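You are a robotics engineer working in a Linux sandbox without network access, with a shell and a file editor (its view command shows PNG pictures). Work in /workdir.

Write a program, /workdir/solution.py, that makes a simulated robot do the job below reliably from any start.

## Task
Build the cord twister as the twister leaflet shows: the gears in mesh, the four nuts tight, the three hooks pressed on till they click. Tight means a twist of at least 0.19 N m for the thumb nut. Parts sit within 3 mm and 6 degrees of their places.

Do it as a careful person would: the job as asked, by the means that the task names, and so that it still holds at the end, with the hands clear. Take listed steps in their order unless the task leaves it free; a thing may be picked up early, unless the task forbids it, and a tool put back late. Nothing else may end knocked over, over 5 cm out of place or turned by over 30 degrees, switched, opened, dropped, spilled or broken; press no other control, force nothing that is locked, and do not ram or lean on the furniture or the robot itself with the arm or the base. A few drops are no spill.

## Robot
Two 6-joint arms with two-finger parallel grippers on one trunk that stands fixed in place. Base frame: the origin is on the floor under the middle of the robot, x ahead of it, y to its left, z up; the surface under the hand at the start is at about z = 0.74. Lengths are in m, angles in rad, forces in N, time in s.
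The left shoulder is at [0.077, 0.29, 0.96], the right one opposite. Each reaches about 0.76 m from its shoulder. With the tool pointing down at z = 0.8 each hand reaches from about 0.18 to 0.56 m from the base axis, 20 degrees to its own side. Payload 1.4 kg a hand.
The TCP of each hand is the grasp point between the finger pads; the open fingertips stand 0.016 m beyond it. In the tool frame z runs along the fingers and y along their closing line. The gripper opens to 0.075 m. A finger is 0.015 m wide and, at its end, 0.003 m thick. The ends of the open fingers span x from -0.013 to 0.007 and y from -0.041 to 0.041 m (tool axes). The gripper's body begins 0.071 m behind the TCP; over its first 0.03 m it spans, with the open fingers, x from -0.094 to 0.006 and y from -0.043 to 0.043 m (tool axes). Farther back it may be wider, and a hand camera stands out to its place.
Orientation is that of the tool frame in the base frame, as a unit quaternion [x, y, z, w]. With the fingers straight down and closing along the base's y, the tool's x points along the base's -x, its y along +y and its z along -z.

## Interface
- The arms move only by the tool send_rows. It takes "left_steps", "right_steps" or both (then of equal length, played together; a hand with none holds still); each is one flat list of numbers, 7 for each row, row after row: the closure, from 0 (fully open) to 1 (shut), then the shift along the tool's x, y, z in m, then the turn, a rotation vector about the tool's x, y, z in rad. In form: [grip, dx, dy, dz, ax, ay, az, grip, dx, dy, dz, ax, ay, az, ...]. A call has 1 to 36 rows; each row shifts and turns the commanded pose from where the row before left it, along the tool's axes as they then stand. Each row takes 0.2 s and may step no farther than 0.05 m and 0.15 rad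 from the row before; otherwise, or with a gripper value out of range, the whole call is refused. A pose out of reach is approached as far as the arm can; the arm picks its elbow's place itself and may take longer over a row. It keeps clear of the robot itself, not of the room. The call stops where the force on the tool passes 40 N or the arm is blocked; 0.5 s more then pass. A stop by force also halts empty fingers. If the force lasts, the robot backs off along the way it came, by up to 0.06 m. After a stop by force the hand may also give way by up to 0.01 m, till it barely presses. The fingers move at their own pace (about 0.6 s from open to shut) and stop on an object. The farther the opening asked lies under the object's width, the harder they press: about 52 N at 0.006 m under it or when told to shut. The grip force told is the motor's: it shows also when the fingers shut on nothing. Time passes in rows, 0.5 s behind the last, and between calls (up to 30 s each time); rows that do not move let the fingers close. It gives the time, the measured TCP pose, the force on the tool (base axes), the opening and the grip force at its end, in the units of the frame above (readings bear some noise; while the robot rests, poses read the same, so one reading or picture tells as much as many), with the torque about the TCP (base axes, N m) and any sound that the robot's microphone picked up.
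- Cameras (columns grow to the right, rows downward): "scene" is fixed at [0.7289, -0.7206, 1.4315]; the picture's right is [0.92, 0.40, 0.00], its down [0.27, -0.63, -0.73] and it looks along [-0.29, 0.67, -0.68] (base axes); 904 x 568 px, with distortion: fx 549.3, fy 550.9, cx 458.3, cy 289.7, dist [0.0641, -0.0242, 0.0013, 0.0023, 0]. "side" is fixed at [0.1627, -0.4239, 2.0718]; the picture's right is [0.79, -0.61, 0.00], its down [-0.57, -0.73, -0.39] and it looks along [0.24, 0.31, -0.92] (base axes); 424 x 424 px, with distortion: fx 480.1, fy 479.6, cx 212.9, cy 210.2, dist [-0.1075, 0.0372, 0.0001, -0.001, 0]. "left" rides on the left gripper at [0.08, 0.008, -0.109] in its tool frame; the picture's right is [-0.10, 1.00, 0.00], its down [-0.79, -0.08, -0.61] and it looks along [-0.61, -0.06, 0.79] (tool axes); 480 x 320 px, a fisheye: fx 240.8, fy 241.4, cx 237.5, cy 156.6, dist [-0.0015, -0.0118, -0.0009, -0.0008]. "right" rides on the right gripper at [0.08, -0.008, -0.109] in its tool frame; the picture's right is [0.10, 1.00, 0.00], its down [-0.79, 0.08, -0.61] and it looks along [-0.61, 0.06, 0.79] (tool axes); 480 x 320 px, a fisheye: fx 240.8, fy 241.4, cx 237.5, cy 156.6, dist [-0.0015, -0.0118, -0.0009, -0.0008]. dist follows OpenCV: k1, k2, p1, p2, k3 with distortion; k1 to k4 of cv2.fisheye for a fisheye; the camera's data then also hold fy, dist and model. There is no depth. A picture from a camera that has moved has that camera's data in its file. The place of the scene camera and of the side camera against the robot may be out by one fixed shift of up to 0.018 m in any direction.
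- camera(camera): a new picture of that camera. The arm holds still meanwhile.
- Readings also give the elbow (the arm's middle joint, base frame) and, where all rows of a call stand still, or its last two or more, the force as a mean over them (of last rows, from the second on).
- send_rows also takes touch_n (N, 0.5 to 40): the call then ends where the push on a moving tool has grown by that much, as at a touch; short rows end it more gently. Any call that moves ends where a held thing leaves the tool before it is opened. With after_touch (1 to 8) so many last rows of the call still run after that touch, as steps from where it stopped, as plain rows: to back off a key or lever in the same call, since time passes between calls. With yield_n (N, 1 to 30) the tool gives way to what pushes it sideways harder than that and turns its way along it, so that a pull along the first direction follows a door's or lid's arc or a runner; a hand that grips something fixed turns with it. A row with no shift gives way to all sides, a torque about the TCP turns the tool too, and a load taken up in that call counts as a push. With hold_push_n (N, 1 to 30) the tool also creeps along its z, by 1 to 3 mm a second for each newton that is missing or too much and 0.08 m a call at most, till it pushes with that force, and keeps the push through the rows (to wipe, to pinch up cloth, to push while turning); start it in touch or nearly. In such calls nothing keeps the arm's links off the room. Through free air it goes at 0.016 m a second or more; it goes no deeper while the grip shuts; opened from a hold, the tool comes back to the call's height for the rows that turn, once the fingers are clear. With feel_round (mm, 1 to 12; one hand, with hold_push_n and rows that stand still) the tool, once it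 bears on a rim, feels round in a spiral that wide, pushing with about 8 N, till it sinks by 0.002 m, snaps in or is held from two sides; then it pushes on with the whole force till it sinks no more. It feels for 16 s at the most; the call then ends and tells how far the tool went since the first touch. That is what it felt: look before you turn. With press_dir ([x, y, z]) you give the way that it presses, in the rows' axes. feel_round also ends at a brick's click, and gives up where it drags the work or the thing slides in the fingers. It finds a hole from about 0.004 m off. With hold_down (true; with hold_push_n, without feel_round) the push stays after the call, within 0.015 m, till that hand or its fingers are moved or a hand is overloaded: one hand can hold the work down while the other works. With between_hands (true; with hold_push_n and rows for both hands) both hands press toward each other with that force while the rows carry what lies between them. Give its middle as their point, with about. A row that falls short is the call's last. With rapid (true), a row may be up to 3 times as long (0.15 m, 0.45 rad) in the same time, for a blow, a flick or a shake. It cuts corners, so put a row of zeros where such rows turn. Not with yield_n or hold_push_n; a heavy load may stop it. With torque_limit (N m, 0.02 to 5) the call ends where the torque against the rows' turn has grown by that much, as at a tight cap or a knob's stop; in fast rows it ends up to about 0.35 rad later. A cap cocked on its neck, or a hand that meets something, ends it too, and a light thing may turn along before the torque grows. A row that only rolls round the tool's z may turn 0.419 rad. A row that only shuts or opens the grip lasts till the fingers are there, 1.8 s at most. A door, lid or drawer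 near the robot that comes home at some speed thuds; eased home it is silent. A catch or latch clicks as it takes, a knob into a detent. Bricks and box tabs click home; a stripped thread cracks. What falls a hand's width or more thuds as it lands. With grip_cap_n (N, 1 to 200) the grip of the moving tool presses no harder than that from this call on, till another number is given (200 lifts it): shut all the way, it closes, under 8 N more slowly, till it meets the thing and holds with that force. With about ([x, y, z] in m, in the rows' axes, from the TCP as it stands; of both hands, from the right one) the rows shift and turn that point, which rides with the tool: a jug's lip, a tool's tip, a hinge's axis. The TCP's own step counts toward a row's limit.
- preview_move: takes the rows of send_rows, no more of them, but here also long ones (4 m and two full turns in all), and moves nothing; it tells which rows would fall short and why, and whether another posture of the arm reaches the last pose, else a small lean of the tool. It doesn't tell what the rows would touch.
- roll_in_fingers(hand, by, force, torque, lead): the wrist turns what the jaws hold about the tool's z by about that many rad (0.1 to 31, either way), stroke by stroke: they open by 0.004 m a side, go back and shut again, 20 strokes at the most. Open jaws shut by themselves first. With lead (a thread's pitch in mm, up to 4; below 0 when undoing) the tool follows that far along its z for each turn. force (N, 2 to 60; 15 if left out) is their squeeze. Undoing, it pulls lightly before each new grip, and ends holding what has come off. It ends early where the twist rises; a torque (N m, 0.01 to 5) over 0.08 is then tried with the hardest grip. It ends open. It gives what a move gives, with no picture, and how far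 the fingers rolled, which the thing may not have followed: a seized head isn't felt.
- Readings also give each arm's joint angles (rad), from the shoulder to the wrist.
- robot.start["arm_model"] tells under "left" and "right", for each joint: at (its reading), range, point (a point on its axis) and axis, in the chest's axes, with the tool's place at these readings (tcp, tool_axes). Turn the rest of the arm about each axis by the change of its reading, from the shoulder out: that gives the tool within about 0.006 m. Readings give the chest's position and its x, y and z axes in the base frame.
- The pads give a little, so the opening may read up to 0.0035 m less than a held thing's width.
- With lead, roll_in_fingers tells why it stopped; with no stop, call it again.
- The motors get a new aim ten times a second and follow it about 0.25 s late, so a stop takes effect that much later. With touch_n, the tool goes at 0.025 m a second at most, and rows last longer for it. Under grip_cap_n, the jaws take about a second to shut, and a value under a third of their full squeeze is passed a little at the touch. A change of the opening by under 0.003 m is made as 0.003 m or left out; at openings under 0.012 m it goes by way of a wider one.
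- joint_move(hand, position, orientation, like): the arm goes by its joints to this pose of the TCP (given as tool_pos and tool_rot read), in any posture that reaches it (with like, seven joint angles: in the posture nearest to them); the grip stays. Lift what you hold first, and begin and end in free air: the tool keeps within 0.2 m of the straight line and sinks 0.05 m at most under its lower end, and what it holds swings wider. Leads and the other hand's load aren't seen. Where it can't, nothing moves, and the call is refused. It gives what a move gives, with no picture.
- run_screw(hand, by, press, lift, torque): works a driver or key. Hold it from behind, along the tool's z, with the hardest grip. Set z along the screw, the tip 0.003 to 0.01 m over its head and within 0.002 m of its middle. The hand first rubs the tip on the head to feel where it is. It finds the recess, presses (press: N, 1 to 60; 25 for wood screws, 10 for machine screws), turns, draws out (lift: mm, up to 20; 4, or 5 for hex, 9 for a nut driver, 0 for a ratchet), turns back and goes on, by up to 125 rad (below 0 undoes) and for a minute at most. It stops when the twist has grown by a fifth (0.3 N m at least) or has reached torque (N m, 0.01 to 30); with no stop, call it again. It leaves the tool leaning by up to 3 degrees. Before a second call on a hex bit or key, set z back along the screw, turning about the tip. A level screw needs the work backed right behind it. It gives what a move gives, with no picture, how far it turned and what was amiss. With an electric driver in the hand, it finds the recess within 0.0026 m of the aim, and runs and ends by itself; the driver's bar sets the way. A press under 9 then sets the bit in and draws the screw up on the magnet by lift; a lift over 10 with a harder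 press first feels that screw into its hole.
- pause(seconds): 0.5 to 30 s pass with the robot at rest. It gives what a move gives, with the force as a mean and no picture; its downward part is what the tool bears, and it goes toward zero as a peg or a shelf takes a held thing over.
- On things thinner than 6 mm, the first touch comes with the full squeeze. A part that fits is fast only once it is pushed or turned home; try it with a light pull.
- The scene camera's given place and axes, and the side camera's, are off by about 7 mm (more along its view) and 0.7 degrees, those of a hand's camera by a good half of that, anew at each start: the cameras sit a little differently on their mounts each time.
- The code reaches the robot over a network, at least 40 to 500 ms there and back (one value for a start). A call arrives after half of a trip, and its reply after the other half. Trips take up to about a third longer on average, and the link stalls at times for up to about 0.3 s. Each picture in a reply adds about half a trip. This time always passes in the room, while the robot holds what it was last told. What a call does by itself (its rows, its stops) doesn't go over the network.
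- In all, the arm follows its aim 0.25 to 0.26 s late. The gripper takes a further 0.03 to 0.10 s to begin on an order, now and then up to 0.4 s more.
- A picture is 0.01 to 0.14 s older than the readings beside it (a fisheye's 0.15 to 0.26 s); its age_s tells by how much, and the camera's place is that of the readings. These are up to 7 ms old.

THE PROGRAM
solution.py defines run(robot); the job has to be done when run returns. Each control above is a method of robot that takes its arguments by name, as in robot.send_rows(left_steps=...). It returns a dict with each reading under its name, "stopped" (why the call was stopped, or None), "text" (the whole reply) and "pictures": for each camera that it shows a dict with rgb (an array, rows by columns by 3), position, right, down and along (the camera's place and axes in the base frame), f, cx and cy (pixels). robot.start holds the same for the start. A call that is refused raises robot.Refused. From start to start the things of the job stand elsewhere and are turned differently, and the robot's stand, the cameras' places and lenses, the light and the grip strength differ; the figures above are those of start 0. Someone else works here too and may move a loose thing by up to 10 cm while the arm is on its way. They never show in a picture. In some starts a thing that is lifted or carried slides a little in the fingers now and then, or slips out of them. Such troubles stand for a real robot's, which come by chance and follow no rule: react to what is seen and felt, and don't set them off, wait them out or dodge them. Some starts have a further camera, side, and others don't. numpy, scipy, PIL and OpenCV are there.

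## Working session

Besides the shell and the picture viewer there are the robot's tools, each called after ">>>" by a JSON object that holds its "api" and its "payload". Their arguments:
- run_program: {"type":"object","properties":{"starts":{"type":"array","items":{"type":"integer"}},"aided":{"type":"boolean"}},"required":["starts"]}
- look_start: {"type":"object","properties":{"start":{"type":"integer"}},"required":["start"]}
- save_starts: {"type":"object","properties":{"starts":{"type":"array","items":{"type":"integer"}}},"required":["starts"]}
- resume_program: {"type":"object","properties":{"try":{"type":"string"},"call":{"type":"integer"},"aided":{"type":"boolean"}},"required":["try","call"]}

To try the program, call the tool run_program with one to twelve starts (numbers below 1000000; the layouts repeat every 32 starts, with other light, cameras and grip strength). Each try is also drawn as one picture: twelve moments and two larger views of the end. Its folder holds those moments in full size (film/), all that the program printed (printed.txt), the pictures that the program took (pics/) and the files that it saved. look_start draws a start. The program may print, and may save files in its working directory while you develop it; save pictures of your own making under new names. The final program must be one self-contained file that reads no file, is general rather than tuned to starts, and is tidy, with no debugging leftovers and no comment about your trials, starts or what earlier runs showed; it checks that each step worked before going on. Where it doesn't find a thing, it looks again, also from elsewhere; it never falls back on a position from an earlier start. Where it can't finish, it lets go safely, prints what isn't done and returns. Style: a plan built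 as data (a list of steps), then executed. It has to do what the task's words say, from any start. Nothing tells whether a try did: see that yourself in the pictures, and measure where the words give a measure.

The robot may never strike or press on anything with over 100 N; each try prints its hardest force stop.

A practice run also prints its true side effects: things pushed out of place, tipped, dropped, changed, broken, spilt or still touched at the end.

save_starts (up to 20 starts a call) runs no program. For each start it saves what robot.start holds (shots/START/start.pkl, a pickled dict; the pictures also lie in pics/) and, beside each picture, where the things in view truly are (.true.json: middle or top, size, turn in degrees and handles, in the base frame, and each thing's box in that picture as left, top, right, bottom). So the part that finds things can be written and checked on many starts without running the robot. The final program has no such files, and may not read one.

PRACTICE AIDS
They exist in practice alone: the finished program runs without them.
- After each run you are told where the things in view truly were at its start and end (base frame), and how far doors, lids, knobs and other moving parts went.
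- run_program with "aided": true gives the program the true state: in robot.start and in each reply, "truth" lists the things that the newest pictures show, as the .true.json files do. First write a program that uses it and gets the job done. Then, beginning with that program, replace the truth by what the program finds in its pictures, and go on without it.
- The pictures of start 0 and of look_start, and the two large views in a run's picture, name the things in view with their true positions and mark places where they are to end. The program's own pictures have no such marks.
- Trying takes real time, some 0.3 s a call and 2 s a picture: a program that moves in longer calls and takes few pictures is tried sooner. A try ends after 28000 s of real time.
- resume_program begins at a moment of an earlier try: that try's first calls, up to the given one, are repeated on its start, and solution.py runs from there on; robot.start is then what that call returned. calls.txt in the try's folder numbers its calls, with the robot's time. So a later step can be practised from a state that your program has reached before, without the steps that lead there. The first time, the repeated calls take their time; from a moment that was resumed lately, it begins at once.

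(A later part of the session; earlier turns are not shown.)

```bash
cd /workdir; cat src/m_handle.py src/n_build.py src/z_plan.py
```

```text
# ---------------------------------------------------------------- picking up and setting down

def carried(tool, old, new, teeth=0):
    """The tool pose that stands to a round part at the frame new as it stood to it at the frame old."""
    rotation = turn(align(old[:3, 2], new[:3, 2]))
    if teeth:
        spin = heading(new[:3, :3].T @ rotation @ old[:3, 0])
        rotation = turn(-wrap(spin, 2 * np.pi / teeth) * new[:3, 2]) @ rotation
    return pose(rotation, new[:3, 3] - rotation @ old[:3, 3]) @ tool


class Handler(Finder):
    """Picks parts up and sets them down, watching them with the hand cameras."""

    def pick(self, part, move):
        hand, kind = move.hand, part.kind

        def grasp(body):
            return carried(move.pick, part.frame, body.frame, kind.teeth * kind.meshes)

        hand.gap = move.width + SPARE_GAP
        self.travel(hand, shifted(move.pick, HOVER * move.pick_way), rest=3)
        seen, score, _ = track(part, hand.look(), self.others(part))
        if score > LEAST_FIT and np.linalg.norm((seen.middle - part.middle)[:2]) > 8 * MM:
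            self.parts[self.parts.index(part)] = self.settled(kind, seen)
            raise Trouble(f"the {kind.name} lies elsewhere than it seemed to")
        part.unsure = True
        if score < LEAST_FIT:
            raise Trouble(f"the {kind.name} is not where it was")
        hand.exit = shifted(grasp(seen), HOVER * move.pick_way)
        hand.go([shifted(grasp(seen), s * MM * move.pick_way) for s in (33, 26, 18, 11, 5, 0)], rest=3)
        closer, score, share = track(Body(part.shape, seen.frame, seen.doubt + spread(0.6 * MM, 0.2 * DEG)),
                                     hand.look(), self.others(part))
        if score < 0.6 * LEAST_FIT and share > 0.4:
            raise Trouble(f"the {kind.name} is not between the fingers")
        seen = closer if score > LEAST_FIT else seen
        hand.settle(grasp(seen), 1.2 * MM, 2)
        before = inverse(hand.frame) @ seen.frame
        hand.set_gap(0, rest=2)
        if abs(hand.width + 1.5 * MM - move.width) > 3 * MM:
            found = hand.width
            hand.set_gap(max(move.width, found) + SPARE_GAP)
            raise Trouble(f"the fingers closed to {found / MM:.0f} mm on the {kind.name}")
        self.take(hand, part, before)
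        load = hand.balls(hand.width, hand.load)[len(hand.balls(hand.width)):]
        lifts = shifted(hand.aim, np.outer([35, 50, 65], UP) * MM)
        hand.exit = lifts[np.argmax(clearance(load, lifts, self.others()) > 3 * MM)]
        hand.withdraw()
        self.inspect(hand, hand.look())

    def take(self, hand, part, frame):
        """Notes the part as held. The pads centre it and bring its axis into their plane."""
        axis = frame[:3, 2] * [1, 0, 1]
        nearest = frame[:3, 3] - frame[:3, 2] * (frame[:3, 3] @ frame[:3, 2])
        frame = shifted(swung(frame, nearest, align(frame[:3, 2], axis)), [0, -nearest[1], 0])
        spin = np.outer(unit(axis), unit(axis)) * ((3 if part.kind.teeth else 20) * DEG) ** 2
        doubt = spread(np.array([0.8, 0.3, 0.8]) * MM, np.array([0.5, 1.5, 0.5]) * DEG)
        hand.load = Body(part.shape, frame, doubt + block_diag(np.zeros((3, 3)), spin))
        hand.part, hand.grip = part, hand.width
        self.parts.remove(part)

    def inspect(self, hand, shot):
        """Brings the pose of the held part up to date; it may have slid or turned between the pads."""
        if hand.width < hand.grip - 4 * MM:
            raise Trouble(f"the {hand.part.kind.name} has slipped from the fingers")
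        load, view = hand.load, shot.from_tool()
        others = [Body(b.shape, inverse(shot.tool) @ b.frame) for b in self.others()]
        steady = spread(np.array([0.3, 0.05, 0.3]) * MM, 0.3 * DEG)
        best, score, _ = track(Body(load.shape, load.frame, load.doubt + steady), view, others)
        loose = spread(np.array([3, 0.1, 3]) * MM, np.array([1, 5, 1]) * DEG)
        for angle in np.radians([0, -10, 10, -22, 22]):
            slid = Body(load.shape, swung(load.frame, 5 * MM * UP, [0, angle, 0]), load.doubt + loose)
            body, slid_score, _ = track(slid, view, others)
            if slid_score > score + 0.06:
                best, score = body, slid_score
        if score > 0.8 * LEAST_FIT:
            hand.load = best

    def let_go(self, hand, way):
        """Opens the fingers and leaves the part along the way."""
        part = hand.part
        part.frame, part.unsure = hand.frame @ hand.load.frame, True
        hand.load = hand.part = None
        self.parts.append(part)
        hand.exit = shifted(hand.aim, HOVER * way)
        hand.set_gap(hand.grip + 1.5 * MM + SPARE_GAP, rest=1)
        hand.withdraw()

    def set_down(self, hand, tool, way):
        """Lowers the part to where the tool pose has it, till the bench bears it."""
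        self.travel(hand, shifted(tool, 14 * MM * UP))
        hand.exit = hand.aim
        hand.go([shifted(hand.aim, hand.lower(tool[2, 3] - 14 * MM, 2.5 * MM) * UP)], rest=2)
        self.let_go(hand, way)

    def free_spots(self, *skip):
        """Roomy places on the mat: the handiest one for each hand, and for both."""
        x, y = grid(np.arange(-175, 100, 12), np.arange(-290, 291, 12))
        points = self.on_bench(np.c_[x, y], -30)
        room = np.min([body.distance(points + 12 * MM * UP, 0.12) for body in self.others(*skip)], 0)
        strain = np.array([abs(np.linalg.norm((points - hand.arm.root)[:, :2], axis=1) - 0.4) for hand in self.hands])
        costs = [reach / 0.1 + 4 * (1 - room / 0.12) ** 2 + 9 * (room < 35 * MM) for reach in (*strain, strain.max(0))]
        spots = []
        for cost in costs:
            if all(np.linalg.norm(points[cost.argmin()] - spot) > 30 * MM for spot in spots):
                spots.append(points[cost.argmin()])
        return spots

    def put_away(self, hand):
        """Sets the held part down on a free spot, in whatever way the hand can."""
        kind, spots = hand.part.kind, self.free_spots()
        gentle = [frame for spot in spots for frame in resting_frames(kind, spot)[0]]
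        turns = about("z", np.radians(np.arange(0, 360, 20))) @ tool_axes(0, np.radians([[0], [25], [50]]))
        anyhow = [laid_on(kind.shape, axes, spot) for spot in spots for axes in turns.reshape(-1, 3, 3) @ hand.load.frame[:3, :3]]
        for frames in (gentle, anyhow):
            stances = Stances([hand], kind, np.array(frames), inverse(hand.load.frame)[None], np.array([hand.grip]))
            stances.check(np.arange(len(stances.cost)), self.obstacles)
            if np.isfinite(stances.cost).any():
                best = stances.cost.argmin()
                return self.set_down(hand, stances.tools[best], stances.ways[best])
        raise Trouble(f"there is no place to set the {kind.name} down")

    def free_hands(self):
        """Brings both hands into free air with nothing in them."""
        for hand in self.hands:
            if hand.part and hand.width < hand.grip - 4 * MM:
                self.let_go(hand, UP)
            hand.withdraw()
            if hand.part:
                self.inspect(hand, hand.look())
                self.put_away(hand)

    def regain(self):
        """Frees the hands and finds every part that is missing or may have moved."""
        self.free_hands()
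        for part in [part for part in self.parts if part.unsure]:
            self.look_anew(part)
        for kind in KINDS:
            self.find_again(kind)


# ---------------------------------------------------------------- assembly

class Seat:
    """Where a part belongs, in mm: its origin in the base's axes, how far above that it meets its mate, and how much
    of that way is screwed."""

    def __init__(self, kind, x, y, z, depth, thread=0):
        self.kind, self.place, self.depth, self.thread = kind, np.array([x, y, z]) * MM, depth * MM, thread * MM


PITCH = 1 * MM
TIGHT = 0.3
# The springs of the joints, in N m per rad.
SPRINGS = np.array([200, 550, 200, 12, 12, 12.0])


class Builder(Handler):
    """Fits the parts to their seats."""

    def fitted(self, kind):
        return [part for part in self.parts if part.kind is kind and part.seat]

    def sight_base(self, shot):
        """The base's frame as this shot shows it."""
        hand = shot.hand
        held = [Body(hand.load.shape, shot.tool @ hand.load.frame)] if hand.load else []
        guess = Body(BASE, self.base.frame, spread(2 * MM, 0.4 * DEG))
        body, score, _ = track(guess, shot, self.others(self.base) + held)
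        return body.frame if score > LEAST_FIT else self.base.frame

    def seat_frame(self, seat, base):
        """The frame of a seated part; a small gear is turned so that its teeth fall between the drive gear's."""
        spin = 0.0
        if seat.kind is PINION:
            side, drive = heading(seat.place), heading((inverse(self.base.frame) @ self.fitted(DRIVE)[0].frame)[:3, 0])
            spin = side + np.pi + (side - drive) * DRIVE.teeth / PINION.teeth + np.pi / PINION.teeth
        return base @ pose(about("z", spin), seat.place)

    def gauge(self, part, seat, shot):
        """How far the shot shows the part above its seat, and None if not on the seat's axis. Notes its pose."""
        base = self.sight_base(shot)
        spin = about("z", heading((inverse(self.base.frame) @ part.frame)[:3, 0]))
        doubt = spread(np.array([0.4, 0.4, 2.5]) * MM, np.array([0.7, 0.7, 4]) * DEG)
        tries = [track(Body(part.shape, base @ pose(spin, seat.place + height * UP), doubt), shot, self.others(part))
                 for height in np.array([0, 5, 10]) * MM]
        body, score, _ = max(tries, key=lambda found: found[1])
        if score < LEAST_FIT:
            return None
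        part.frame = self.base.frame @ inverse(base) @ body.frame
        return (inverse(base) @ body.frame)[2, 3] - seat.place[2]

    def is_seated(self, part, seat, shots, high):
        """Whether the part stands on the seat's axis, less than high above it. Looks again before it says no."""
        for count in range(1, 4):
            if len(shots) < count:
                shots.append(self.look_at(part.middle, 0.11 + 1.5 * max(part.shape.radius, 0.04), unlike=shots, skip=[part]))
            height = self.gauge(part, seat, shots[-1])
            if height is not None and -2.5 * MM < height < high + 2.2 * MM:
                part.seat, part.unsure = seat, False
                return True
        return False

    def choose(self, seat):
        """The part that is easiest to bring to the seat, and its next move."""
        kind = seat.kind
        goal = shifted(self.seat_frame(seat, self.base.frame), seat.thread * UP)
        goals = [(goal, 0)] + [(shifted(goal, 12 * MM * UP), 0.4)] * (kind is SLEEVE)
        loose = sorted((part for part in self.parts if part.kind is kind and not part.seat),
                       key=lambda part: np.linalg.norm(part.middle - goal[:3, 3]))
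        options = []
        for regrasp, good_enough in ((False, 3), (True, 7)):
            for part in loose:
                move = plan_move(self.hands, part, goals, self.free_spots(part) if regrasp else [],
                                 lambda hand: self.obstacles(hand, [part]))
                options += [(move.cost, part, move)] if move else []
                if move and move.cost < good_enough:
                    break
            if any(cost < good_enough + 2 for cost, _, _ in options):
                break
        if not options:
            raise Trouble(f"no hand can bring a {kind.name} to its place")
        return min(options, key=lambda option: option[0])[1:]

    def fit(self, seat):
        """Brings a part to the seat, by way of free spots if it has to be taken anew."""
        middle = apply(self.seat_frame(seat, self.base.frame), seat.kind.shape.middle)
        for part in self.parts:
            if part.kind is seat.kind and np.linalg.norm(part.middle - middle) < 12 * MM:
                if part.seat or self.is_seated(part, seat, [], seat.thread):
                    return
        for _ in range(4):
            part, move = self.choose(seat)
            self.pick(part, move)
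            if move.final:
                return self.insert(move, seat)
            hand = move.hand
            self.set_down(hand, carried(move.put, move.put @ hand.load.frame, move.goal), move.put_way)
            self.look_anew(part)
        raise Trouble(f"the {seat.kind.name} does not come to lie so that it can be fitted")

    def line_up(self, hand, seat, tool, height):
        """Holds the part at the height above the seat, on its axis. Gives the tool pose that would seat it."""
        kind = seat.kind
        for _ in range(4):
            shot = hand.look()
            self.inspect(hand, shot)
            if kind is PINION:
                self.gauge(self.fitted(DRIVE)[0], self.fitted(DRIVE)[0].seat, shot)
            goal = self.seat_frame(seat, self.sight_base(shot))
            tool = carried(tool, tool @ hand.load.frame, goal, kind.teeth * kind.meshes)
            self.check_room(hand, shifted(tool, min(seat.depth, 12 * MM) * UP))
            miss = difference(shifted(tool, height * UP), hand.frame)
            hand.settle(shifted(tool, height * UP), 0.5 * MM)
            if np.linalg.norm(miss[:3]) < 4 * MM and np.linalg.norm(miss[3:]) < 2 * DEG:
                break
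        return tool

    def check_room(self, hand, tool):
        if hand.margin(tool) < 0 or clearance(hand.balls(hand.width), tool[None], self.obstacles(hand))[0] < -2 * MM:
            raise Trouble(f"the {hand.part.kind.name} sits askew in the fingers")

    def insert(self, move, seat):
        hand, part, kind = move.hand, move.hand.part, seat.kind
        if move.goal[2, 2] < 0:
            hand.load.frame = flipped(hand.load.frame, kind)
        goal = self.seat_frame(seat, self.base.frame)
        tool = carried(move.put, move.put @ hand.load.frame, goal, kind.teeth * kind.meshes)
        self.check_room(hand, shifted(tool, min(seat.depth, 12 * MM) * UP))
        self.travel(hand, shifted(tool, (seat.depth + 14 * MM) * UP), rest=3)
        rest = max(move.goal[2, 3] - goal[2, 3], 0) if move.goal[2, 2] > 0 else 12 * MM
        for _ in range(3):
            tool = self.line_up(hand, seat, tool, seat.depth + 7 * MM)
            hand.exit = shifted(hand.aim, 4 * MM * UP)
            if self.press_on(hand, seat, tool) if kind is STRAND_HOOK else self.slide_on(hand, seat, tool, rest):
                break
            hand.withdraw()
        else:
            raise Trouble(f"the {kind.name} does not go into its place")
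        self.let_go(hand, move.put_way)
        if not self.is_seated(part, seat, [hand.look()], seat.thread):
            raise Trouble(f"the {kind.name} is not in its place")

    def slide_on(self, hand, seat, tool, rest):
        """Lowers the part along its mate till it is at the height rest over the seat. Tells whether it got there."""
        floor = tool[2, 3] + rest
        for reach in (0, 1.2, 2.2, 3.2):
            if reach:
                self.jiggle(hand, reach * MM, 5 * DEG * reach * (seat.kind is PINION))
            beyond = (hand.lower(max(tool[2, 3] + seat.depth - 6 * MM, floor))
                      or hand.lower(floor + 11 * MM, 8 * MM) or hand.lower(floor - 3 * MM))
            if hand.frame[2, 3] < floor + 3.5 * MM:
                hand.go([shifted(hand.aim, beyond * UP)], rest=1)
                return True
        return False

    def jiggle(self, hand, reach, twist):
        """Moves the held part round in a small circle and turns it to and fro, without easing off."""
        aim, centre = hand.aim, (hand.frame @ hand.load.frame)[:3, 3]
        hand.go([shifted(swung(aim, centre, twist * np.sin(angle) * UP), reach * np.r_[np.cos(angle), np.sin(angle), 0])
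                 for angle in np.linspace(0, 2 * np.pi, 13)] + [aim], rest=2)

    def press_on(self, hand, seat, tool):
        """Presses the hook on with a growing force that is kept upright, till it clicks. Tells whether it did."""
        hand.lower(tool[2, 3] + 2 * MM)
        start = hand.frame
        origin = (start @ hand.load.frame)[:3, 3]
        clicked = False
        for push in (4, 6, 8, 10, 12, 14, 16, 18, 20, 22, 24, 26, 28, 30):
            mouth = (hand.frame @ hand.load.frame)[:3, 3]
            lack = push * UP + 1000 * (mouth - origin) * [1, 1, 0] - hand.force
            joints = hand.joints(hand.frame)
            _, slope = jacobian(lambda s: (hand.frame_at(joints + s) @ hand.load.frame)[:3, 3], np.zeros(6))
            aim = hand.frame_at(hand.joints(hand.aim) - slope.T @ (lack * [0.6, 0.6, 0.8]) / SPRINGS)
            stopped = hand.play([swung(aim, mouth, 0.7 * difference(start, hand.frame)[3:])], rest=2, stride=0.01, twist=0.04)
            clicked = any(sound in hand.reply["text"] for sound in ("snap", "click"))
            if clicked or stopped:
                break
        hand.go([hand.frame], rest=2, stride=0.01, twist=0.04)
        return clicked

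    def plan_strokes(self, nut):
        """The hand, its grasp of the nut and the headings between which it can turn that the farthest."""
        yaws = np.radians(np.arange(180, -181, -5))
        frames = pose(about("z", yaws), nut.frame[:3, 3])
        low = shifted(frames, (self.seat_frame(nut.seat, self.base.frame)[2, 3] - nut.frame[2, 3]) * UP)
        options = []
        for hand in self.hands:
            for grasp, flaw in zip(THUMB_NUT.grasps, THUMB_NUT.flaws):
                if grasp[2, 2] < -0.3 and grasp[2, 0] < 0.3:
                    free = np.minimum(hand.margin(low @ grasp), hand.margin(shifted(frames @ grasp, 20 * MM * UP))) > 0.05
                    options.append((stroke_cost(yaws[longest_run(free)], grasp, flaw), hand, grasp, flaw, free))
        best = (np.inf,)
        for cost, hand, grasp, flaw, free in sorted(options, key=lambda option: option[0]):
            if cost >= best[0]:
                break
            balls, bodies = hand.balls(THUMB_NUT.widths[0] + SPARE_GAP), self.obstacles(hand, [nut])
            free[free] = clearance(balls, low[free] @ grasp, bodies) > 2 * MM
            span = yaws[longest_run(free)]
            span = span[max(0, (len(span) - 25) // 2):][:25]
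            best = min(best, (stroke_cost(span, grasp, flaw), hand, grasp, span), key=lambda option: option[0])
        if np.isinf(best[0]):
            raise Trouble("no hand can turn the nut")
        return best[1], best[2], best[3][0], best[3][-1]

    def tighten(self, seat):
        """Runs the nut down stroke by stroke, and then turns it slowly till it is tight."""
        self.fit(seat)
        nut = next(part for part in self.parts if part.seat is seat)
        hand, grasp, first, last = self.plan_strokes(nut)
        width = THUMB_NUT.widths[0]
        wide, light, firm = width + 9 * MM, width - 3 * MM, width - 4.6 * MM
        hand.gap = wide
        self.travel(hand, pose(about("z", (first + last) / 2), nut.frame[:3, 3] + 20 * MM * UP) @ grasp, rest=3)
        hand.exit, shot = hand.aim, hand.look()
        height = self.gauge(nut, seat, shot)
        if height is None:
            nut.seat, nut.unsure = None, True
            raise Trouble("the nut is not on its stud")
        place, height = apply(self.sight_base(shot), seat.place), np.clip(height, 0, seat.thread)

        def tools(start, end):
            yaws = np.linspace(start, end, 2 + int(abs(end - start) / 0.135))[1:]
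            return list(pose(about("z", yaws), place + height * UP) @ grasp)

        def twist():
            return hand.torque[2] + np.cross(hand.frame[:3, 3] - place, hand.force)[2]

        def take_anew(yaw):
            hand.set_gap(wide)
            hand.go(tools(yaw, first), rest=1)

        hand.go(tools((first + last) / 2, (first + last) / 2), stride=6 * MM)
        take_anew((first + last) / 2)
        for _ in range(int(10 * 2 * np.pi / (first - last))):
            hand.set_gap(light)
            stopped = hand.play(tools(first, last), rest=1, torque_limit=0.2)
            yaw = first + wrap(heading((hand.frame @ inverse(grasp))[:3, 0]) - first)
            height = max(height - PITCH * (first - yaw) / (2 * np.pi), 0)
            take_anew(yaw)
            if stopped:
                hand.set_gap(firm, rest=1)
                twists = []
                for yaw in np.arange(first - 4 * DEG, max(last, first - 34 * DEG), -4 * DEG):
                    hand.go(tools(yaw, yaw), rest=2)
                    twists.append(twist())
                    if len(twists) > 2 and min(twists[-3:]) > TIGHT:
                        hand.set_gap(wide, rest=1)
                        hand.exit = shifted(hand.aim, 30 * MM * UP)
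                        hand.withdraw()
                        if self.is_seated(nut, seat, [hand.look()], 0):
                            return
                        raise Trouble("the nut binds before it is down")
                take_anew(yaw)
        hand.exit = shifted(hand.aim, 30 * MM * UP)
        raise Trouble("the nut does not come tight")


def longest_run(flags):
    """The slice of the longest run of true flags."""
    edges = np.flatnonzero(np.diff(np.r_[0, flags, 0])).reshape(-1, 2)
    return slice(*max(edges, key=lambda run: run[1] - run[0], default=(0, 0)))


def stroke_cost(yaws, grasp, flaw):
    if len(yaws) < 5:
        return np.inf
    return 2.1 / min(yaws[0] - yaws[-1], 2.1) + 2 * (1 + grasp[2, 2]) + 2 * flaw


# ---------------------------------------------------------------- the plan

def make_plan():
    """The steps in the leaflet's order, each as its name, the Builder's method and that method's arguments."""
    plan = [("find the base", Builder.find_station), ("find the parts", Builder.take_stock),
            ("set the drive gear in", Builder.fit, Seat(DRIVE, 0, 0, -21.8, 34))]
    plan += [(f"mesh small gear {n}", Builder.fit, Seat(PINION, x, y, 0.5, 11.7)) for n, (x, y) in enumerate(BUSHES[1:], 1)]
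    plan += [(f"slide spacer {n} on", Builder.fit, Seat(SLEEVE, x, y, 0, STUD_TOP)) for n, (x, y) in enumerate(STUDS, 1)]
    plan += [("put the cover on", Builder.fit, Seat(LID, 0, 0, 35.5, 18.8))]
    for n, (x, y) in enumerate(STUDS, 1):
        seat = Seat(THUMB_NUT, x, y, 39.7, 14.6, thread=6.2)
        plan += [(f"set nut {n} on", Builder.fit, seat), (f"tighten nut {n}", Builder.tighten, seat)]
    plan += [(f"press hook {n} on", Builder.fit, Seat(STRAND_HOOK, x, y, 43.5, 9.5)) for n, (x, y) in enumerate(BUSHES[1:], 1)]
    return plan


def carry_out(builder, name, action, *arguments):
    """Does one step; after any trouble it frees the hands, looks anew and tries again. Tells whether it is done."""
    for attempt in range(6):
        try:
            if attempt and builder.base:
                builder.regain()
            action(builder, *arguments)
            return True
        except (Trouble, builder.robot.Refused) as trouble:
            print(f"{name}: {trouble}")
    return False


def clear_hands(builder):
    builder.free_hands()
    for hand in builder.hands:
        builder.park(hand)


def run(robot):
    builder, plan = Builder(robot), make_plan()
    while plan and carry_out(builder, *plan[0]):
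        plan.pop(0)
    carry_out(builder, "clear the hands", clear_hands)
    print("Not done: " + ", ".join(step[0] for step in plan) if plan else "The cord twister is built.")
```

```bash
cd /workdir; cat dev/h.py dev/rt.py dev/off.py dev/chk.py; cat solution.py; cat truthlib.py mont.py
```

```text
# full-plan harness with logs and checkpoints. set RESUME={start:(try,step)} / STOP before exec
exec(open('/workdir/dev/rt.py').read())
START=int(os.getcwd().split('start')[-1])
def _things(r):
    t=r.last_truth;return t['things'] if isinstance(t,dict) else (t or [])
def nearest_truth(r,kind,c):
    T=[t for t in _things(r) if KINDS_BY.get(t['name']) is kind]
    if not T: return 'no truth'
    t=min(T,key=lambda t:np.linalg.norm(np.array(t['centre'])-c));return f"TRUE {mm(np.array(t['centre'])-c,0)} tilt {t['tilt']} yaw {t['yaw']}"
def wrapfn(owner,name,after=None,before=None,quiet=False):
    f=getattr(owner,name)
    def g(*a,**k):
        if before: before(*a,**k)
        v=VERBOSE[0];t0=time.process_time()
        if quiet: VERBOSE[0]=0
        try: r=f(*a,**k)
        finally: VERBOSE[0]=v
        if after: after(r,time.process_time()-t0,*a,**k)
        return r
    g.__name__=f.__name__;g.__qualname__=f.__qualname__;g.__module__=f.__module__;setattr(owner,name,g)
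def ov(shot,body,others,tag):
    n=len(TRACKS);TRACKS.append(0);os.makedirs('ov',exist_ok=True)
    half=min(200,int(max(body.shape.radius*1.3,.03)*240/np.linalg.norm(body.middle-shot.eye)));z=max(2,int(round(150/half)))
    im=draw(shot,[body],z,others,centre=body.middle,half=half,gamma=.75);cv2.putText(im,f'{n} {tag}',(3,14),0,.5,(0,255,255));cv2.imwrite(f'ov/{n:03d}.jpg',im);return n
def tiltof(T): return round(float(np.degrees(np.arctan2(-T[2,0],-T[2,2]))))
def _id(r,t,kind,place,level,shots,others):
    n=[ov(s,_track(Body(kind.shape,r[0].frame,spread(.003,.01)),s,others)[0],others,f'id {r[1]:.2f}') for s in shots]
    os.makedirs('id',exist_ok=True);dump((kind,place,level,shots,others,_things(ROBOT[0])),f'id/{n[0]:03d}.pkl')
    say(f'  IDENT ov{n} {kind.name} at {mm(r[0].middle,0)} asked {mm(place,0)} sc {r[1]:.2f} tilt {dg(np.arccos(r[0].frame[2,2]),0)} head {dg(heading(r[0].frame[:3,2]),0)} {t:.1f}s',nearest_truth(ROBOT[0],kind,r[0].middle))
wrapfn(M,'identify',_id,quiet=True);wrapfn(M,'follow',quiet=True)
def _pm(m,t,hands,part,goals,spots,obs):
    say(f'  PLAN {part.kind.name} at {mm(part.middle,0)} spots {len(spots)} {t:.1f}s ->',m and f'{m.hand.side} cost {m.cost:.1f} w {m.width*1e3:.0f} tilt {tiltof(m.pick)}>{tiltof(m.put)} final {m.final} to {mm(m.goal[:3,3],0)}')
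wrapfn(M,'plan_move',_pm)
_ins={}
def _insb(c,hand,shot): _ins['f']=hand.load.frame
def _insa(r,t,c,hand,shot):
    v=shot.from_tool();o=[Body(b.shape,inverse(shot.tool)@b.frame) for b in c.others()];sc,sh=v.match(hand.load,o)
    say(f'  INSPECT ov{ov(v,hand.load,o,"held")} sc {sc:.2f} sh {sh:.2f} moved {pdiff(hand.load.frame,_ins["f"])} at {mm(hand.load.frame[:3,3])}')
wrapfn(M.Handler,'inspect',_insa,_insb,quiet=True)
def _ga(r,t,c,part,seat,shot):
    B=c.sight_base.__wrapped__(c,shot) if 0 else _sb[0];b=Body(part.shape,B@inverse(c.base.frame)@part.frame)
    say(f'  GAUGE ov{ov(shot,b,c.others(part),"gauge")} {part.kind.name} h {r and round(r*1e3,1)} sc {shot.match(b,c.others(part))[0]:.2f}',nearest_truth(ROBOT[0],part.kind,part.middle))
wrapfn(M.Builder,'gauge',_ga,quiet=True)
_sb=[None]
def _sba(r,t,c,shot): _sb[0]=r
wrapfn(M.Builder,'sight_base',_sba)
wrapfn(M.Builder,'plan_strokes',lambda r,t,c,n:say(f'  STROKES {r[0].side} tilt {tiltof(r[1])} at {mm(r[1][:3,3])} {dg(r[2])}..{dg(r[3])} {t:.1f}s'))
wrapfn(M.Builder,'line_up',lambda r,t,c,h,s,tool,height:say('  LINED',pdiff(h.frame,r)))
wrapfn(M.Builder,'slide_on',lambda r,t,c,h,s,tool,rest:say('  SLID',r,pdiff(h.frame,tool),'rest',mm(rest)))
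wrapfn(M.Builder,'press_on',lambda r,t,c,h,s,tool:say('  PRESSED',r,pdiff(h.frame,tool)))
wrapfn(M.Builder,'jiggle',before=lambda c,h,r,t:(say('  JIGGLE',mm(r)),NOTE.append('jig')))
ROBOT=[None];NOTE=[]
def _print(*a): say('!!!',*a);print(f'#{ROBOT[0].n}',*a)
M.print=_print
def run(robot):
    t0=time.time();res=globals().get('RESUME',{}).get(START);VERBOSE[0]=2
    if res:
        d=f'/workdir/runs/{res[0]}_start{START}';n=int([l for l in open(d+'/log.txt') if l.startswith(f'== checkpoint {res[1]} ')][-1].split()[4])
        robot=Spy(robot,n);builder,k=undump(f'{d}/cp_{res[1]}.pkl',robot),res[1]
        plan=builder.plan
    else:
        robot=Spy(robot);builder=Builder(robot);plan=builder.plan=M.make_plan();k=0
    ROBOT[0]=robot
    try:
        while plan and k<globals().get('STOP',99):
            dump(builder,f'cp_{k}.pkl');say(f'== checkpoint {k} call {robot.n} {plan[0][0]} real {time.time()-t0:.0f} cpu {time.process_time():.0f}')
            if not M.carry_out(builder,*plan[0]): break
            plan.pop(0);k+=1
        dump(builder,f'cp_{k}e.pkl');say(f'== checkpoint {k}e call {robot.n}')
        M.carry_out(builder,'clear',M.clear_hands)
    except Exception:
        say(traceback.format_exc());print(traceback.format_exc().split('\n')[-4:])
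    print('left',len(plan),plan and plan[0][0],NOTE,f'calls {robot.n} real {time.time()-t0:.0f} cpu {time.process_time():.0f}')
# dev runtime: exec'd by the dev solution.py
import glob,sys,pickle,os,time,types,traceback
sys.path[:0]=['/workdir']
_src=''.join(open(f).read() for f in sorted(glob.glob('/workdir/src/*.py')))
open('program.py','w').write(_src)
M=types.ModuleType('prog');sys.modules['prog']=M
exec(compile(_src,os.path.abspath('program.py'),'exec'),M.__dict__)
globals().update({k:v for k,v in M.__dict__.items() if not k.startswith('__')})
np.set_printoptions(precision=4,suppress=True,linewidth=200)
_log=open('log.txt','a')
def say(*a): print(*a,file=_log,flush=True)
def mm(v,n=1): return (np.asarray(v)*1e3).round(n)
def dg(v,n=1): return np.degrees(v).round(n)
def pdiff(a,b): d=difference(a,b);return f'{mm(d[:3])}mm {dg(d[3:])}deg'
class Spy:
    def __init__(s,robot,calls=0):
        s.r=robot;s.start=robot.start;s.Refused=robot.Refused;s.n=calls;s.truth={};s.last_truth=robot.start.get('truth');s.verbose=True
    def __getstate__(s): return {'n':s.n}
    def __getattr__(s,name):
        if name.startswith('__') or name=='r': raise AttributeError(name)
        def call(**kw):
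            r=getattr(s.r,name)(**kw);s.n+=1
            if r.get('truth') is not None: s.last_truth=r['truth']
            if name=='camera': say(f'#{s.n} camera',kw['camera'])
            else:
                h='left' if 'left_steps' in kw or kw.get('hand')=='left' else 'right'
                o={k:(np.round(v,3).tolist() if not isinstance(v,(str,bool)) else v) for k,v in kw.items() if not k.endswith('_steps')}
                extra=[l for l in r['text'].split('\n') if not l.startswith(('left_','right_','time','chest','truth')) and l.strip() and 'joints allow' not in l]
                say(f"#{s.n} t={r['time']:.1f} {name[:9]} {h[0]} {len(kw.get(h+'_steps',[]))//7} {o or ''} p={mm(r[h+'_tool_pos'])} F={r[h+'_contact_force']} T={r[h+'_ft_torque']} w={r[h+'_grip_width']*1e3:.1f} g={r[h+'_gripper_force']}",' | '.join(extra)[:400])
            return r
        return call
def _shot_get(s):
    d=dict(s.__dict__);[d.pop(k,None) for k in('image','slant','grain')];return d
def _shot_set(s,d):
    s.__dict__.update(d);s.prepare()
M.Shot.__getstate__=_shot_get;M.Shot.__setstate__=_shot_set
class _P(pickle.Pickler):
    def persistent_id(s,o):
        if isinstance(o,Spy): return 'robot'
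        if isinstance(o,(M.Shape,getattr(M,'Kind',M.Shape))):
            for k,v in M.__dict__.items():
                if v is o: return k
def dump(o,f): _P(open(f,'wb')).dump(o)
def undump(f,robot=None):
    class U(pickle.Unpickler):
        def persistent_load(s,k): return robot if k=='robot' else M.__dict__[k]
    return U(open(f,'rb')).load()
def checkpoint(cell,name):
    dump(cell,f'cp_{name}.pkl');say(f'== checkpoint {name} call {cell.robot.n}')
def draw(shot,bodies,z=3,others=(),centre=None,half=60,gamma=1):
    im=cv2.resize(shot.rgb[:,:,::-1],None,fx=z,fy=z,interpolation=cv2.INTER_CUBIC)
    if gamma!=1: im=(255*(im/255.)**gamma).astype(np.uint8)
    for k,b in enumerate(bodies):
        for u in shot.outline(b,others)[1]: cv2.circle(im,tuple(int(round(x)) for x in (u+.5)*z-.5),1,[(255,0,255),(0,255,255),(255,255,0)][k%3],-1)
    if centre is not None:
        u=shot.pixels(centre) if len(centre)==3 else np.array(centre,float)
        im=cv2.getRectSubPix(im,(int(2*half*z),int(2*half*z)),tuple(np.clip(np.round(u*z),0,np.array(im.shape[1::-1])-1)))
    return im
from mont import mont
KINDS_BY={'drive gear':DRIVE,'small gear':PINION,'spacer':SLEEVE,'thumb nut':THUMB_NUT,'strand hook':STRAND_HOOK,'gear cover':LID}
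_track=M.track;TRACKS=[]
def _tr(body,shot,others=(),*a,**k):
    b,sc,sh=_track(body,shot,others,*a,**k)
    if VERBOSE[0]:
        name=[k for k,v in M.__dict__.items() if v is body.shape];name=name[0] if name else '?'
        n=len(TRACKS);TRACKS.append(0)
        say(f'    track{n} {name} sc {sc:.2f} sh {sh:.2f} moved {pdiff(b.frame,body.frame)} sd {mm(np.sqrt(np.diag(b.doubt))[:3])} at {mm(b.frame[:3,3])}')
        if VERBOSE[0]>1:
            os.makedirs('ov',exist_ok=True);half=min(200,int(max(body.shape.radius*1.3,.03)*240/np.linalg.norm(b.middle-shot.eye)))
            z=max(2,int(round(150/half)));im=draw(shot,[b],z,others,centre=b.middle,half=half,gamma=.75)
            cv2.imwrite(f'ov/{n:03d}.jpg',im)
    return b,sc,sh
VERBOSE=[0];M.track=_tr
def seed_truth(cell,T):
    for t in T:
        k=KINDS_BY[t['name']];R=about('z',np.radians(t['yaw']+(90 if k is LID else 0)))@about('y',np.radians(t['tilt']))
        cell.parts.append(Part(k,pose(R,np.array(t['centre'])-R@k.shape.middle),spread([.003,.003,.001],np.radians([.3,.3,3]))))
def seat_frame(cell,x,y,z): return cell.base.frame@pose(place=np.array([x,y,z])*MM)
def klog(hand):
    q=hand.arm.joints(hand.reading);dq=hand.arm.joints(hand.command)-q
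    _,J=jacobian(lambda s:difference(hand.arm.forward(q+s),hand.arm.forward(q)),np.zeros(6))
    tau=J.T@np.r_[hand.force,hand.reply[hand.side+'_ft_torque']]
    print(*dq,*tau,file=open('k.txt','a'))
import os;os.makedirs('/tmp/w',exist_ok=True);os.chdir('/tmp/w')
exec(open('/workdir/dev/rt.py').read())
def upright_crop(s,c,half,n=200,gamma=.75):
    w=unit(c-s.eye);r=unit(np.cross(w,UP));d=np.cross(w,r)
    xs=np.linspace(-half,half,n);Y,X=np.meshgrid(xs,xs,indexing='ij')
    im=s.sample(s.pixels(c+X[...,None]*r+Y[...,None]*d),s.rgb,cv2.INTER_CUBIC)[:,:,::-1].copy()
    im=(255*(im/255.)**gamma).astype(np.uint8)
    cv2.putText(im,'%d'%np.degrees(np.arcsin(-w[2])),(2,12),0,.4,(0,255,255));return im
# crude undefined-name / unused check
import ast,glob,builtins,sys
src=''.join(open(f).read() for f in sorted(glob.glob('/workdir/src/*.py')))
t=ast.parse(src);bound=set(dir(builtins));used={}
for n in ast.walk(t):
    if isinstance(n,(ast.FunctionDef,ast.ClassDef)): bound.add(n.name)
    elif isinstance(n,ast.arg): bound.add(n.arg)
    elif isinstance(n,ast.alias): bound.add((n.asname or n.name).split('.')[0])
    elif isinstance(n,ast.ExceptHandler) and n.name: bound.add(n.name)
    elif isinstance(n,ast.Name):
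        if isinstance(n.ctx,ast.Store): bound.add(n.id)
        else: used[n.id]=n.lineno
attrs={n.attr for n in ast.walk(t) if isinstance(n,ast.Attribute) and isinstance(n.ctx,ast.Load)}
print('undefined',{k:v for k,v in used.items() if k not in bound})
defs={n.name for n in ast.walk(t) if isinstance(n,(ast.FunctionDef,ast.ClassDef))}|{x.id for n in t.body if isinstance(n,ast.Assign) for tt in n.targets for x in ast.walk(tt) if isinstance(x,ast.Name)}
print('unused',[d for d in defs if d not in used and d not in attrs and not d.startswith('__') and d!='run'])
st={n.attr for n in ast.walk(t) if isinstance(n,ast.Attribute) and isinstance(n.ctx,ast.Store)}
print('self.x undefined',{n.attr for n in ast.walk(t) if isinstance(n,ast.Attribute) and isinstance(n.value,ast.Name) and n.value.id in('self','hand','part','seat','kind','move','builder') and n.attr not in st|defs})
print('attrs unused',st-attrs)
print('long',[i+1 for i,l in enumerate(src.split('\n')) if len(l)>125],'lines',src.count('\n'))
STOP=99
exec(open('/workdir/dev/h.py').read())
import json,glob,pickle,numpy as np
def load(i):
    s=pickle.load(open(f'/workdir/shots/{i}/start.pkl','rb'))
    T={}
    for f in glob.glob(f'/workdir/shots/{i}/pics/*.true.json'):
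        for t in json.load(open(f))['things']:
            T[(t['name'],tuple(t['centre']))]=t
    return s,[T[k] for k in sorted(T)]
import sys,cv2,numpy as np
def mont(ims,cols,out,scale=1):
    ims=[cv2.resize(i,None,fx=scale,fy=scale,interpolation=cv2.INTER_CUBIC if scale>1 else cv2.INTER_AREA) for i in ims]
    h=max(i.shape[0] for i in ims);w=max(i.shape[1] for i in ims)
    rows=(len(ims)+cols-1)//cols
    M=np.zeros((rows*h,cols*w,3),np.uint8)
    for k,i in enumerate(ims): M[k//cols*h:k//cols*h+i.shape[0],k%cols*w:k%cols*w+i.shape[1]]=i
    cv2.imwrite(out,M)
if __name__=='__main__':
    ims=[]
    for f in sys.argv[3:]:
        i=cv2.imread(f); cv2.putText(i,f.split('/')[-1][:-4],(3,14),0,.5,(0,255,255),1); ims.append(i)
    mont(ims,int(sys.argv[1]),'/workdir/v/m.png',float(sys.argv[2]))
```

```bash
cd /workdir; cp -r src bak/02; grep -n -E "checkpoint|!!!|PLAN|LINED|SLID|JIGGLE|GAUGE" runs/029_start13/log.txt | cut -c1-190 | head -120
```

```text
1:== checkpoint 0 call 0 find the base real 0 cpu 1
59:== checkpoint 1 call 57 find the parts real 69 cpu 4
197:== checkpoint 2 call 176 set the drive gear in real 290 cpu 54
198:  PLAN drive gear at [586. 432. 783.] spots 0 0.5s -> left cost 0.2 w 54 tilt 20>20 final True to [534. 120. 756.]
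224:  LINED [-0.3 -0.  41.1]mm [0. 0. 0.]deg
238:  SLID True [0.5 0.4 0.6]mm [-0.1  0.3  0.1]deg rest 0.0
242:  GAUGE ov43 drive gear h 0.8 sc 0.68 TRUE [ 6. -5. -1.] tilt 0 yaw 18.0
243:== checkpoint 3 call 210 mesh small gear 1 real 335 cpu 56
244:  PLAN small gear at [506. 298. 800.] spots 0 0.1s -> left cost 0.1 w 7 tilt 25>25 final True to [575. 120. 778.]
259:  GAUGE ov48 drive gear h 0.7 sc 0.75 TRUE [ 6. -5. -1.] tilt 0 yaw 18.0
267:  GAUGE ov51 drive gear h 0.6 sc 0.73 TRUE [ 6. -5. -1.] tilt 0 yaw 18.0
273:  LINED [ 0.9 -0.4 19.5]mm [-0.1 -0.2 -0. ]deg
278:  JIGGLE 1.2
282:  JIGGLE 2.2
289:  SLID True [ 9.2 -3.9 -0.4]mm [-1.  -2.4 -0.1]deg rest 0.0
293:  GAUGE ov53 small gear h None sc 0.23 TRUE [ 21. -14.  -4.] tilt 38 yaw -106.0
296:  GAUGE ov54 small gear h None sc 0.17 TRUE [ 21. -14.  -4.] tilt 38 yaw -106.0
299:  GAUGE ov55 small gear h None sc 0.12 TRUE [ 21. -14.  -4.] tilt 38 yaw -106.0
300:!!! mesh small gear 1: the small gear is not in its place
306:  PLAN small gear at [585. 148. 797.] spots 0 0.0s -> None
307:  PLAN small gear at [448. 296. 800.] spots 0 0.1s -> left cost 0.1 w 7 tilt 25>25 final True to [575. 120. 778.]
322:  GAUGE ov62 drive gear h 0.7 sc 0.73 TRUE [ 6. -5. -1.] tilt 0 yaw 18.0
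328:  GAUGE ov65 drive gear h 0.6 sc 0.75 TRUE [ 6. -5. -1.] tilt 0 yaw 18.0
330:  LINED [-0.  -0.3 18.3]mm [-0.2 -0.   0.2]deg
334:  JIGGLE 1.2
339:  JIGGLE 2.2
343:  JIGGLE 3.2
348:  SLID True [ 9.5 -5.4 -0.5]mm [-1.3 -2.5 -0.4]deg rest 0.0
352:  GAUGE ov67 small gear h None sc 0.19 TRUE [ 20. -13.  -4.] tilt 38 yaw -106.0
355:  GAUGE ov68 small gear h None sc 0.15 TRUE [ 20. -13.  -4.] tilt 38 yaw -106.0
358:  GAUGE ov69 small gear h None sc 0.16 TRUE [ 20. -13.  -4.] tilt 38 yaw -106.0
359:!!! mesh small gear 1: the small gear is not in its place
365:  PLAN small gear at [585. 148. 797.] spots 0 0.0s -> None
366:  PLAN small gear at [584. 140. 806.] spots 0 0.0s -> None
367:  PLAN small gear at [386. 296. 800.] spots 0 0.5s -> left cost 0.5 w 7 tilt -15>-15 final True to [575. 120. 778.]
383:  GAUGE ov76 drive gear h -0.2 sc 0.60 TRUE [ 7. -5.  0.] tilt 0 yaw 18.0
389:  LINED [-0.6  0.6 17.9]mm [ 0.  -0.1  0.1]deg
392:  JIGGLE 1.2
397:  JIGGLE 2.2
399:!!! mesh small gear 1: the left hand was stopped: stopped in row 6 (left hand): the force on the tool passed its limit at 52 N (the readings are from after the stop); the commanded pose 
419:  PLAN small gear at [585. 148. 797.] spots 0 0.0s -> None
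420:  PLAN small gear at [584. 140. 806.] spots 0 0.0s -> None
421:  PLAN small gear at [363.  -9. 770.] spots 0 0.1s -> left cost 0.6 w 7 tilt 4>-35 final True to [575. 120. 778.]
437:  GAUGE ov85 drive gear h -0.1 sc 0.69 TRUE [ 7. -6. -0.] tilt 0 yaw 18.0
445:  GAUGE ov88 drive gear h 0.2 sc 0.74 TRUE [ 7. -6. -0.] tilt 0 yaw 18.0
451:  LINED [-0.1 -0.6 19.2]mm [-0.   0.2  0.1]deg
457:  JIGGLE 1.2
461:  JIGGLE 2.2
463:!!! mesh small gear 1: the left hand was stopped: stopped in row 6 (left hand): the force on the tool passed its limit at 56 N (the readings are from after the stop); the commanded pose 
484:  PLAN small gear at [585. 148. 797.] spots 0 0.0s -> None
485:  PLAN small gear at [584. 140. 806.] spots 0 0.0s -> None
486:  PLAN small gear at [366. -37. 771.] spots 0 0.2s -> right cost 0.5 w 7 tilt 11>50 final True to [575. 120. 778.]
502:  GAUGE ov97 drive gear h 0.5 sc 0.35 TRUE [ 6. -5. -1.] tilt 0 yaw 28.0
510:  GAUGE ov100 drive gear h 0.4 sc 0.36 TRUE [ 6. -6. -1.] tilt 0 yaw 28.0
516:  LINED [-0.5 -1.1 16.7]mm [-0.   0.3 -0.2]deg
521:  JIGGLE 1.2
525:  JIGGLE 2.2
531:  SLID True [ 0.3  1.9 -0.3]mm [ 0.6 -0.3 -0.3]deg rest 0.0
535:  GAUGE ov102 small gear h 1.0 sc 0.66 TRUE [ 6. -5. -0.] tilt 0 yaw 128.0
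536:== checkpoint 4 call 412 mesh small gear 2 real 696 cpu 85
537:  PLAN small gear at [585. 148. 797.] spots 0 0.0s -> None
538:  PLAN small gear at [584. 140. 806.] spots 0 0.0s -> None
539:  PLAN small gear at [585. 148. 797.] spots 3 1.5s -> None
540:  PLAN small gear at [584. 140. 806.] spots 3 1.6s -> None
541:!!! mesh small gear 2: no hand can bring a small gear to its place
542:  PLAN small gear at [585. 148. 797.] spots 0 0.0s -> None
543:  PLAN small gear at [584. 140. 806.] spots 0 0.0s -> None
544:  PLAN small gear at [585. 148. 797.] spots 3 1.5s -> None
545:  PLAN small gear at [584. 140. 806.] spots 3 1.6s -> None
546:!!! mesh small gear 2: no hand can bring a small gear to its place
547:  PLAN small gear at [585. 148. 797.] spots 0 0.0s -> None
548:  PLAN small gear at [584. 140. 806.] spots 0 0.0s -> None
549:  PLAN small gear at [585. 148. 797.] spots 3 1.5s -> None
550:  PLAN small gear at [584. 140. 806.] spots 3 1.6s -> None
551:!!! mesh small gear 2: no hand can bring a small gear to its place
552:  PLAN small gear at [585. 148. 797.] spots 0 0.0s -> None
553:  PLAN small gear at [584. 140. 806.] spots 0 0.0s -> None
554:  PLAN small gear at [585. 148. 797.] spots 3 1.5s -> None
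555:  PLAN small gear at [584. 140. 806.] spots 3 1.6s -> None
556:!!! mesh small gear 2: no hand can bring a small gear to its place
557:  PLAN small gear at [585. 148. 797.] spots 0 0.0s -> None
558:  PLAN small gear at [584. 140. 806.] spots 0 0.0s -> None
559:  PLAN small gear at [585. 148. 797.] spots 3 1.5s -> None
560:  PLAN small gear at [584. 140. 806.] spots 3 1.6s -> None
561:!!! mesh small gear 2: no hand can bring a small gear to its place
562:  PLAN small gear at [585. 148. 797.] spots 0 0.0s -> None
563:  PLAN small gear at [584. 140. 806.] spots 0 0.0s -> None
564:  PLAN small gear at [585. 148. 797.] spots 3 1.4s -> None
565:  PLAN small gear at [584. 140. 806.] spots 3 1.6s -> None
566:!!! mesh small gear 2: no hand can bring a small gear to its place
567:== checkpoint 4e call 412
```

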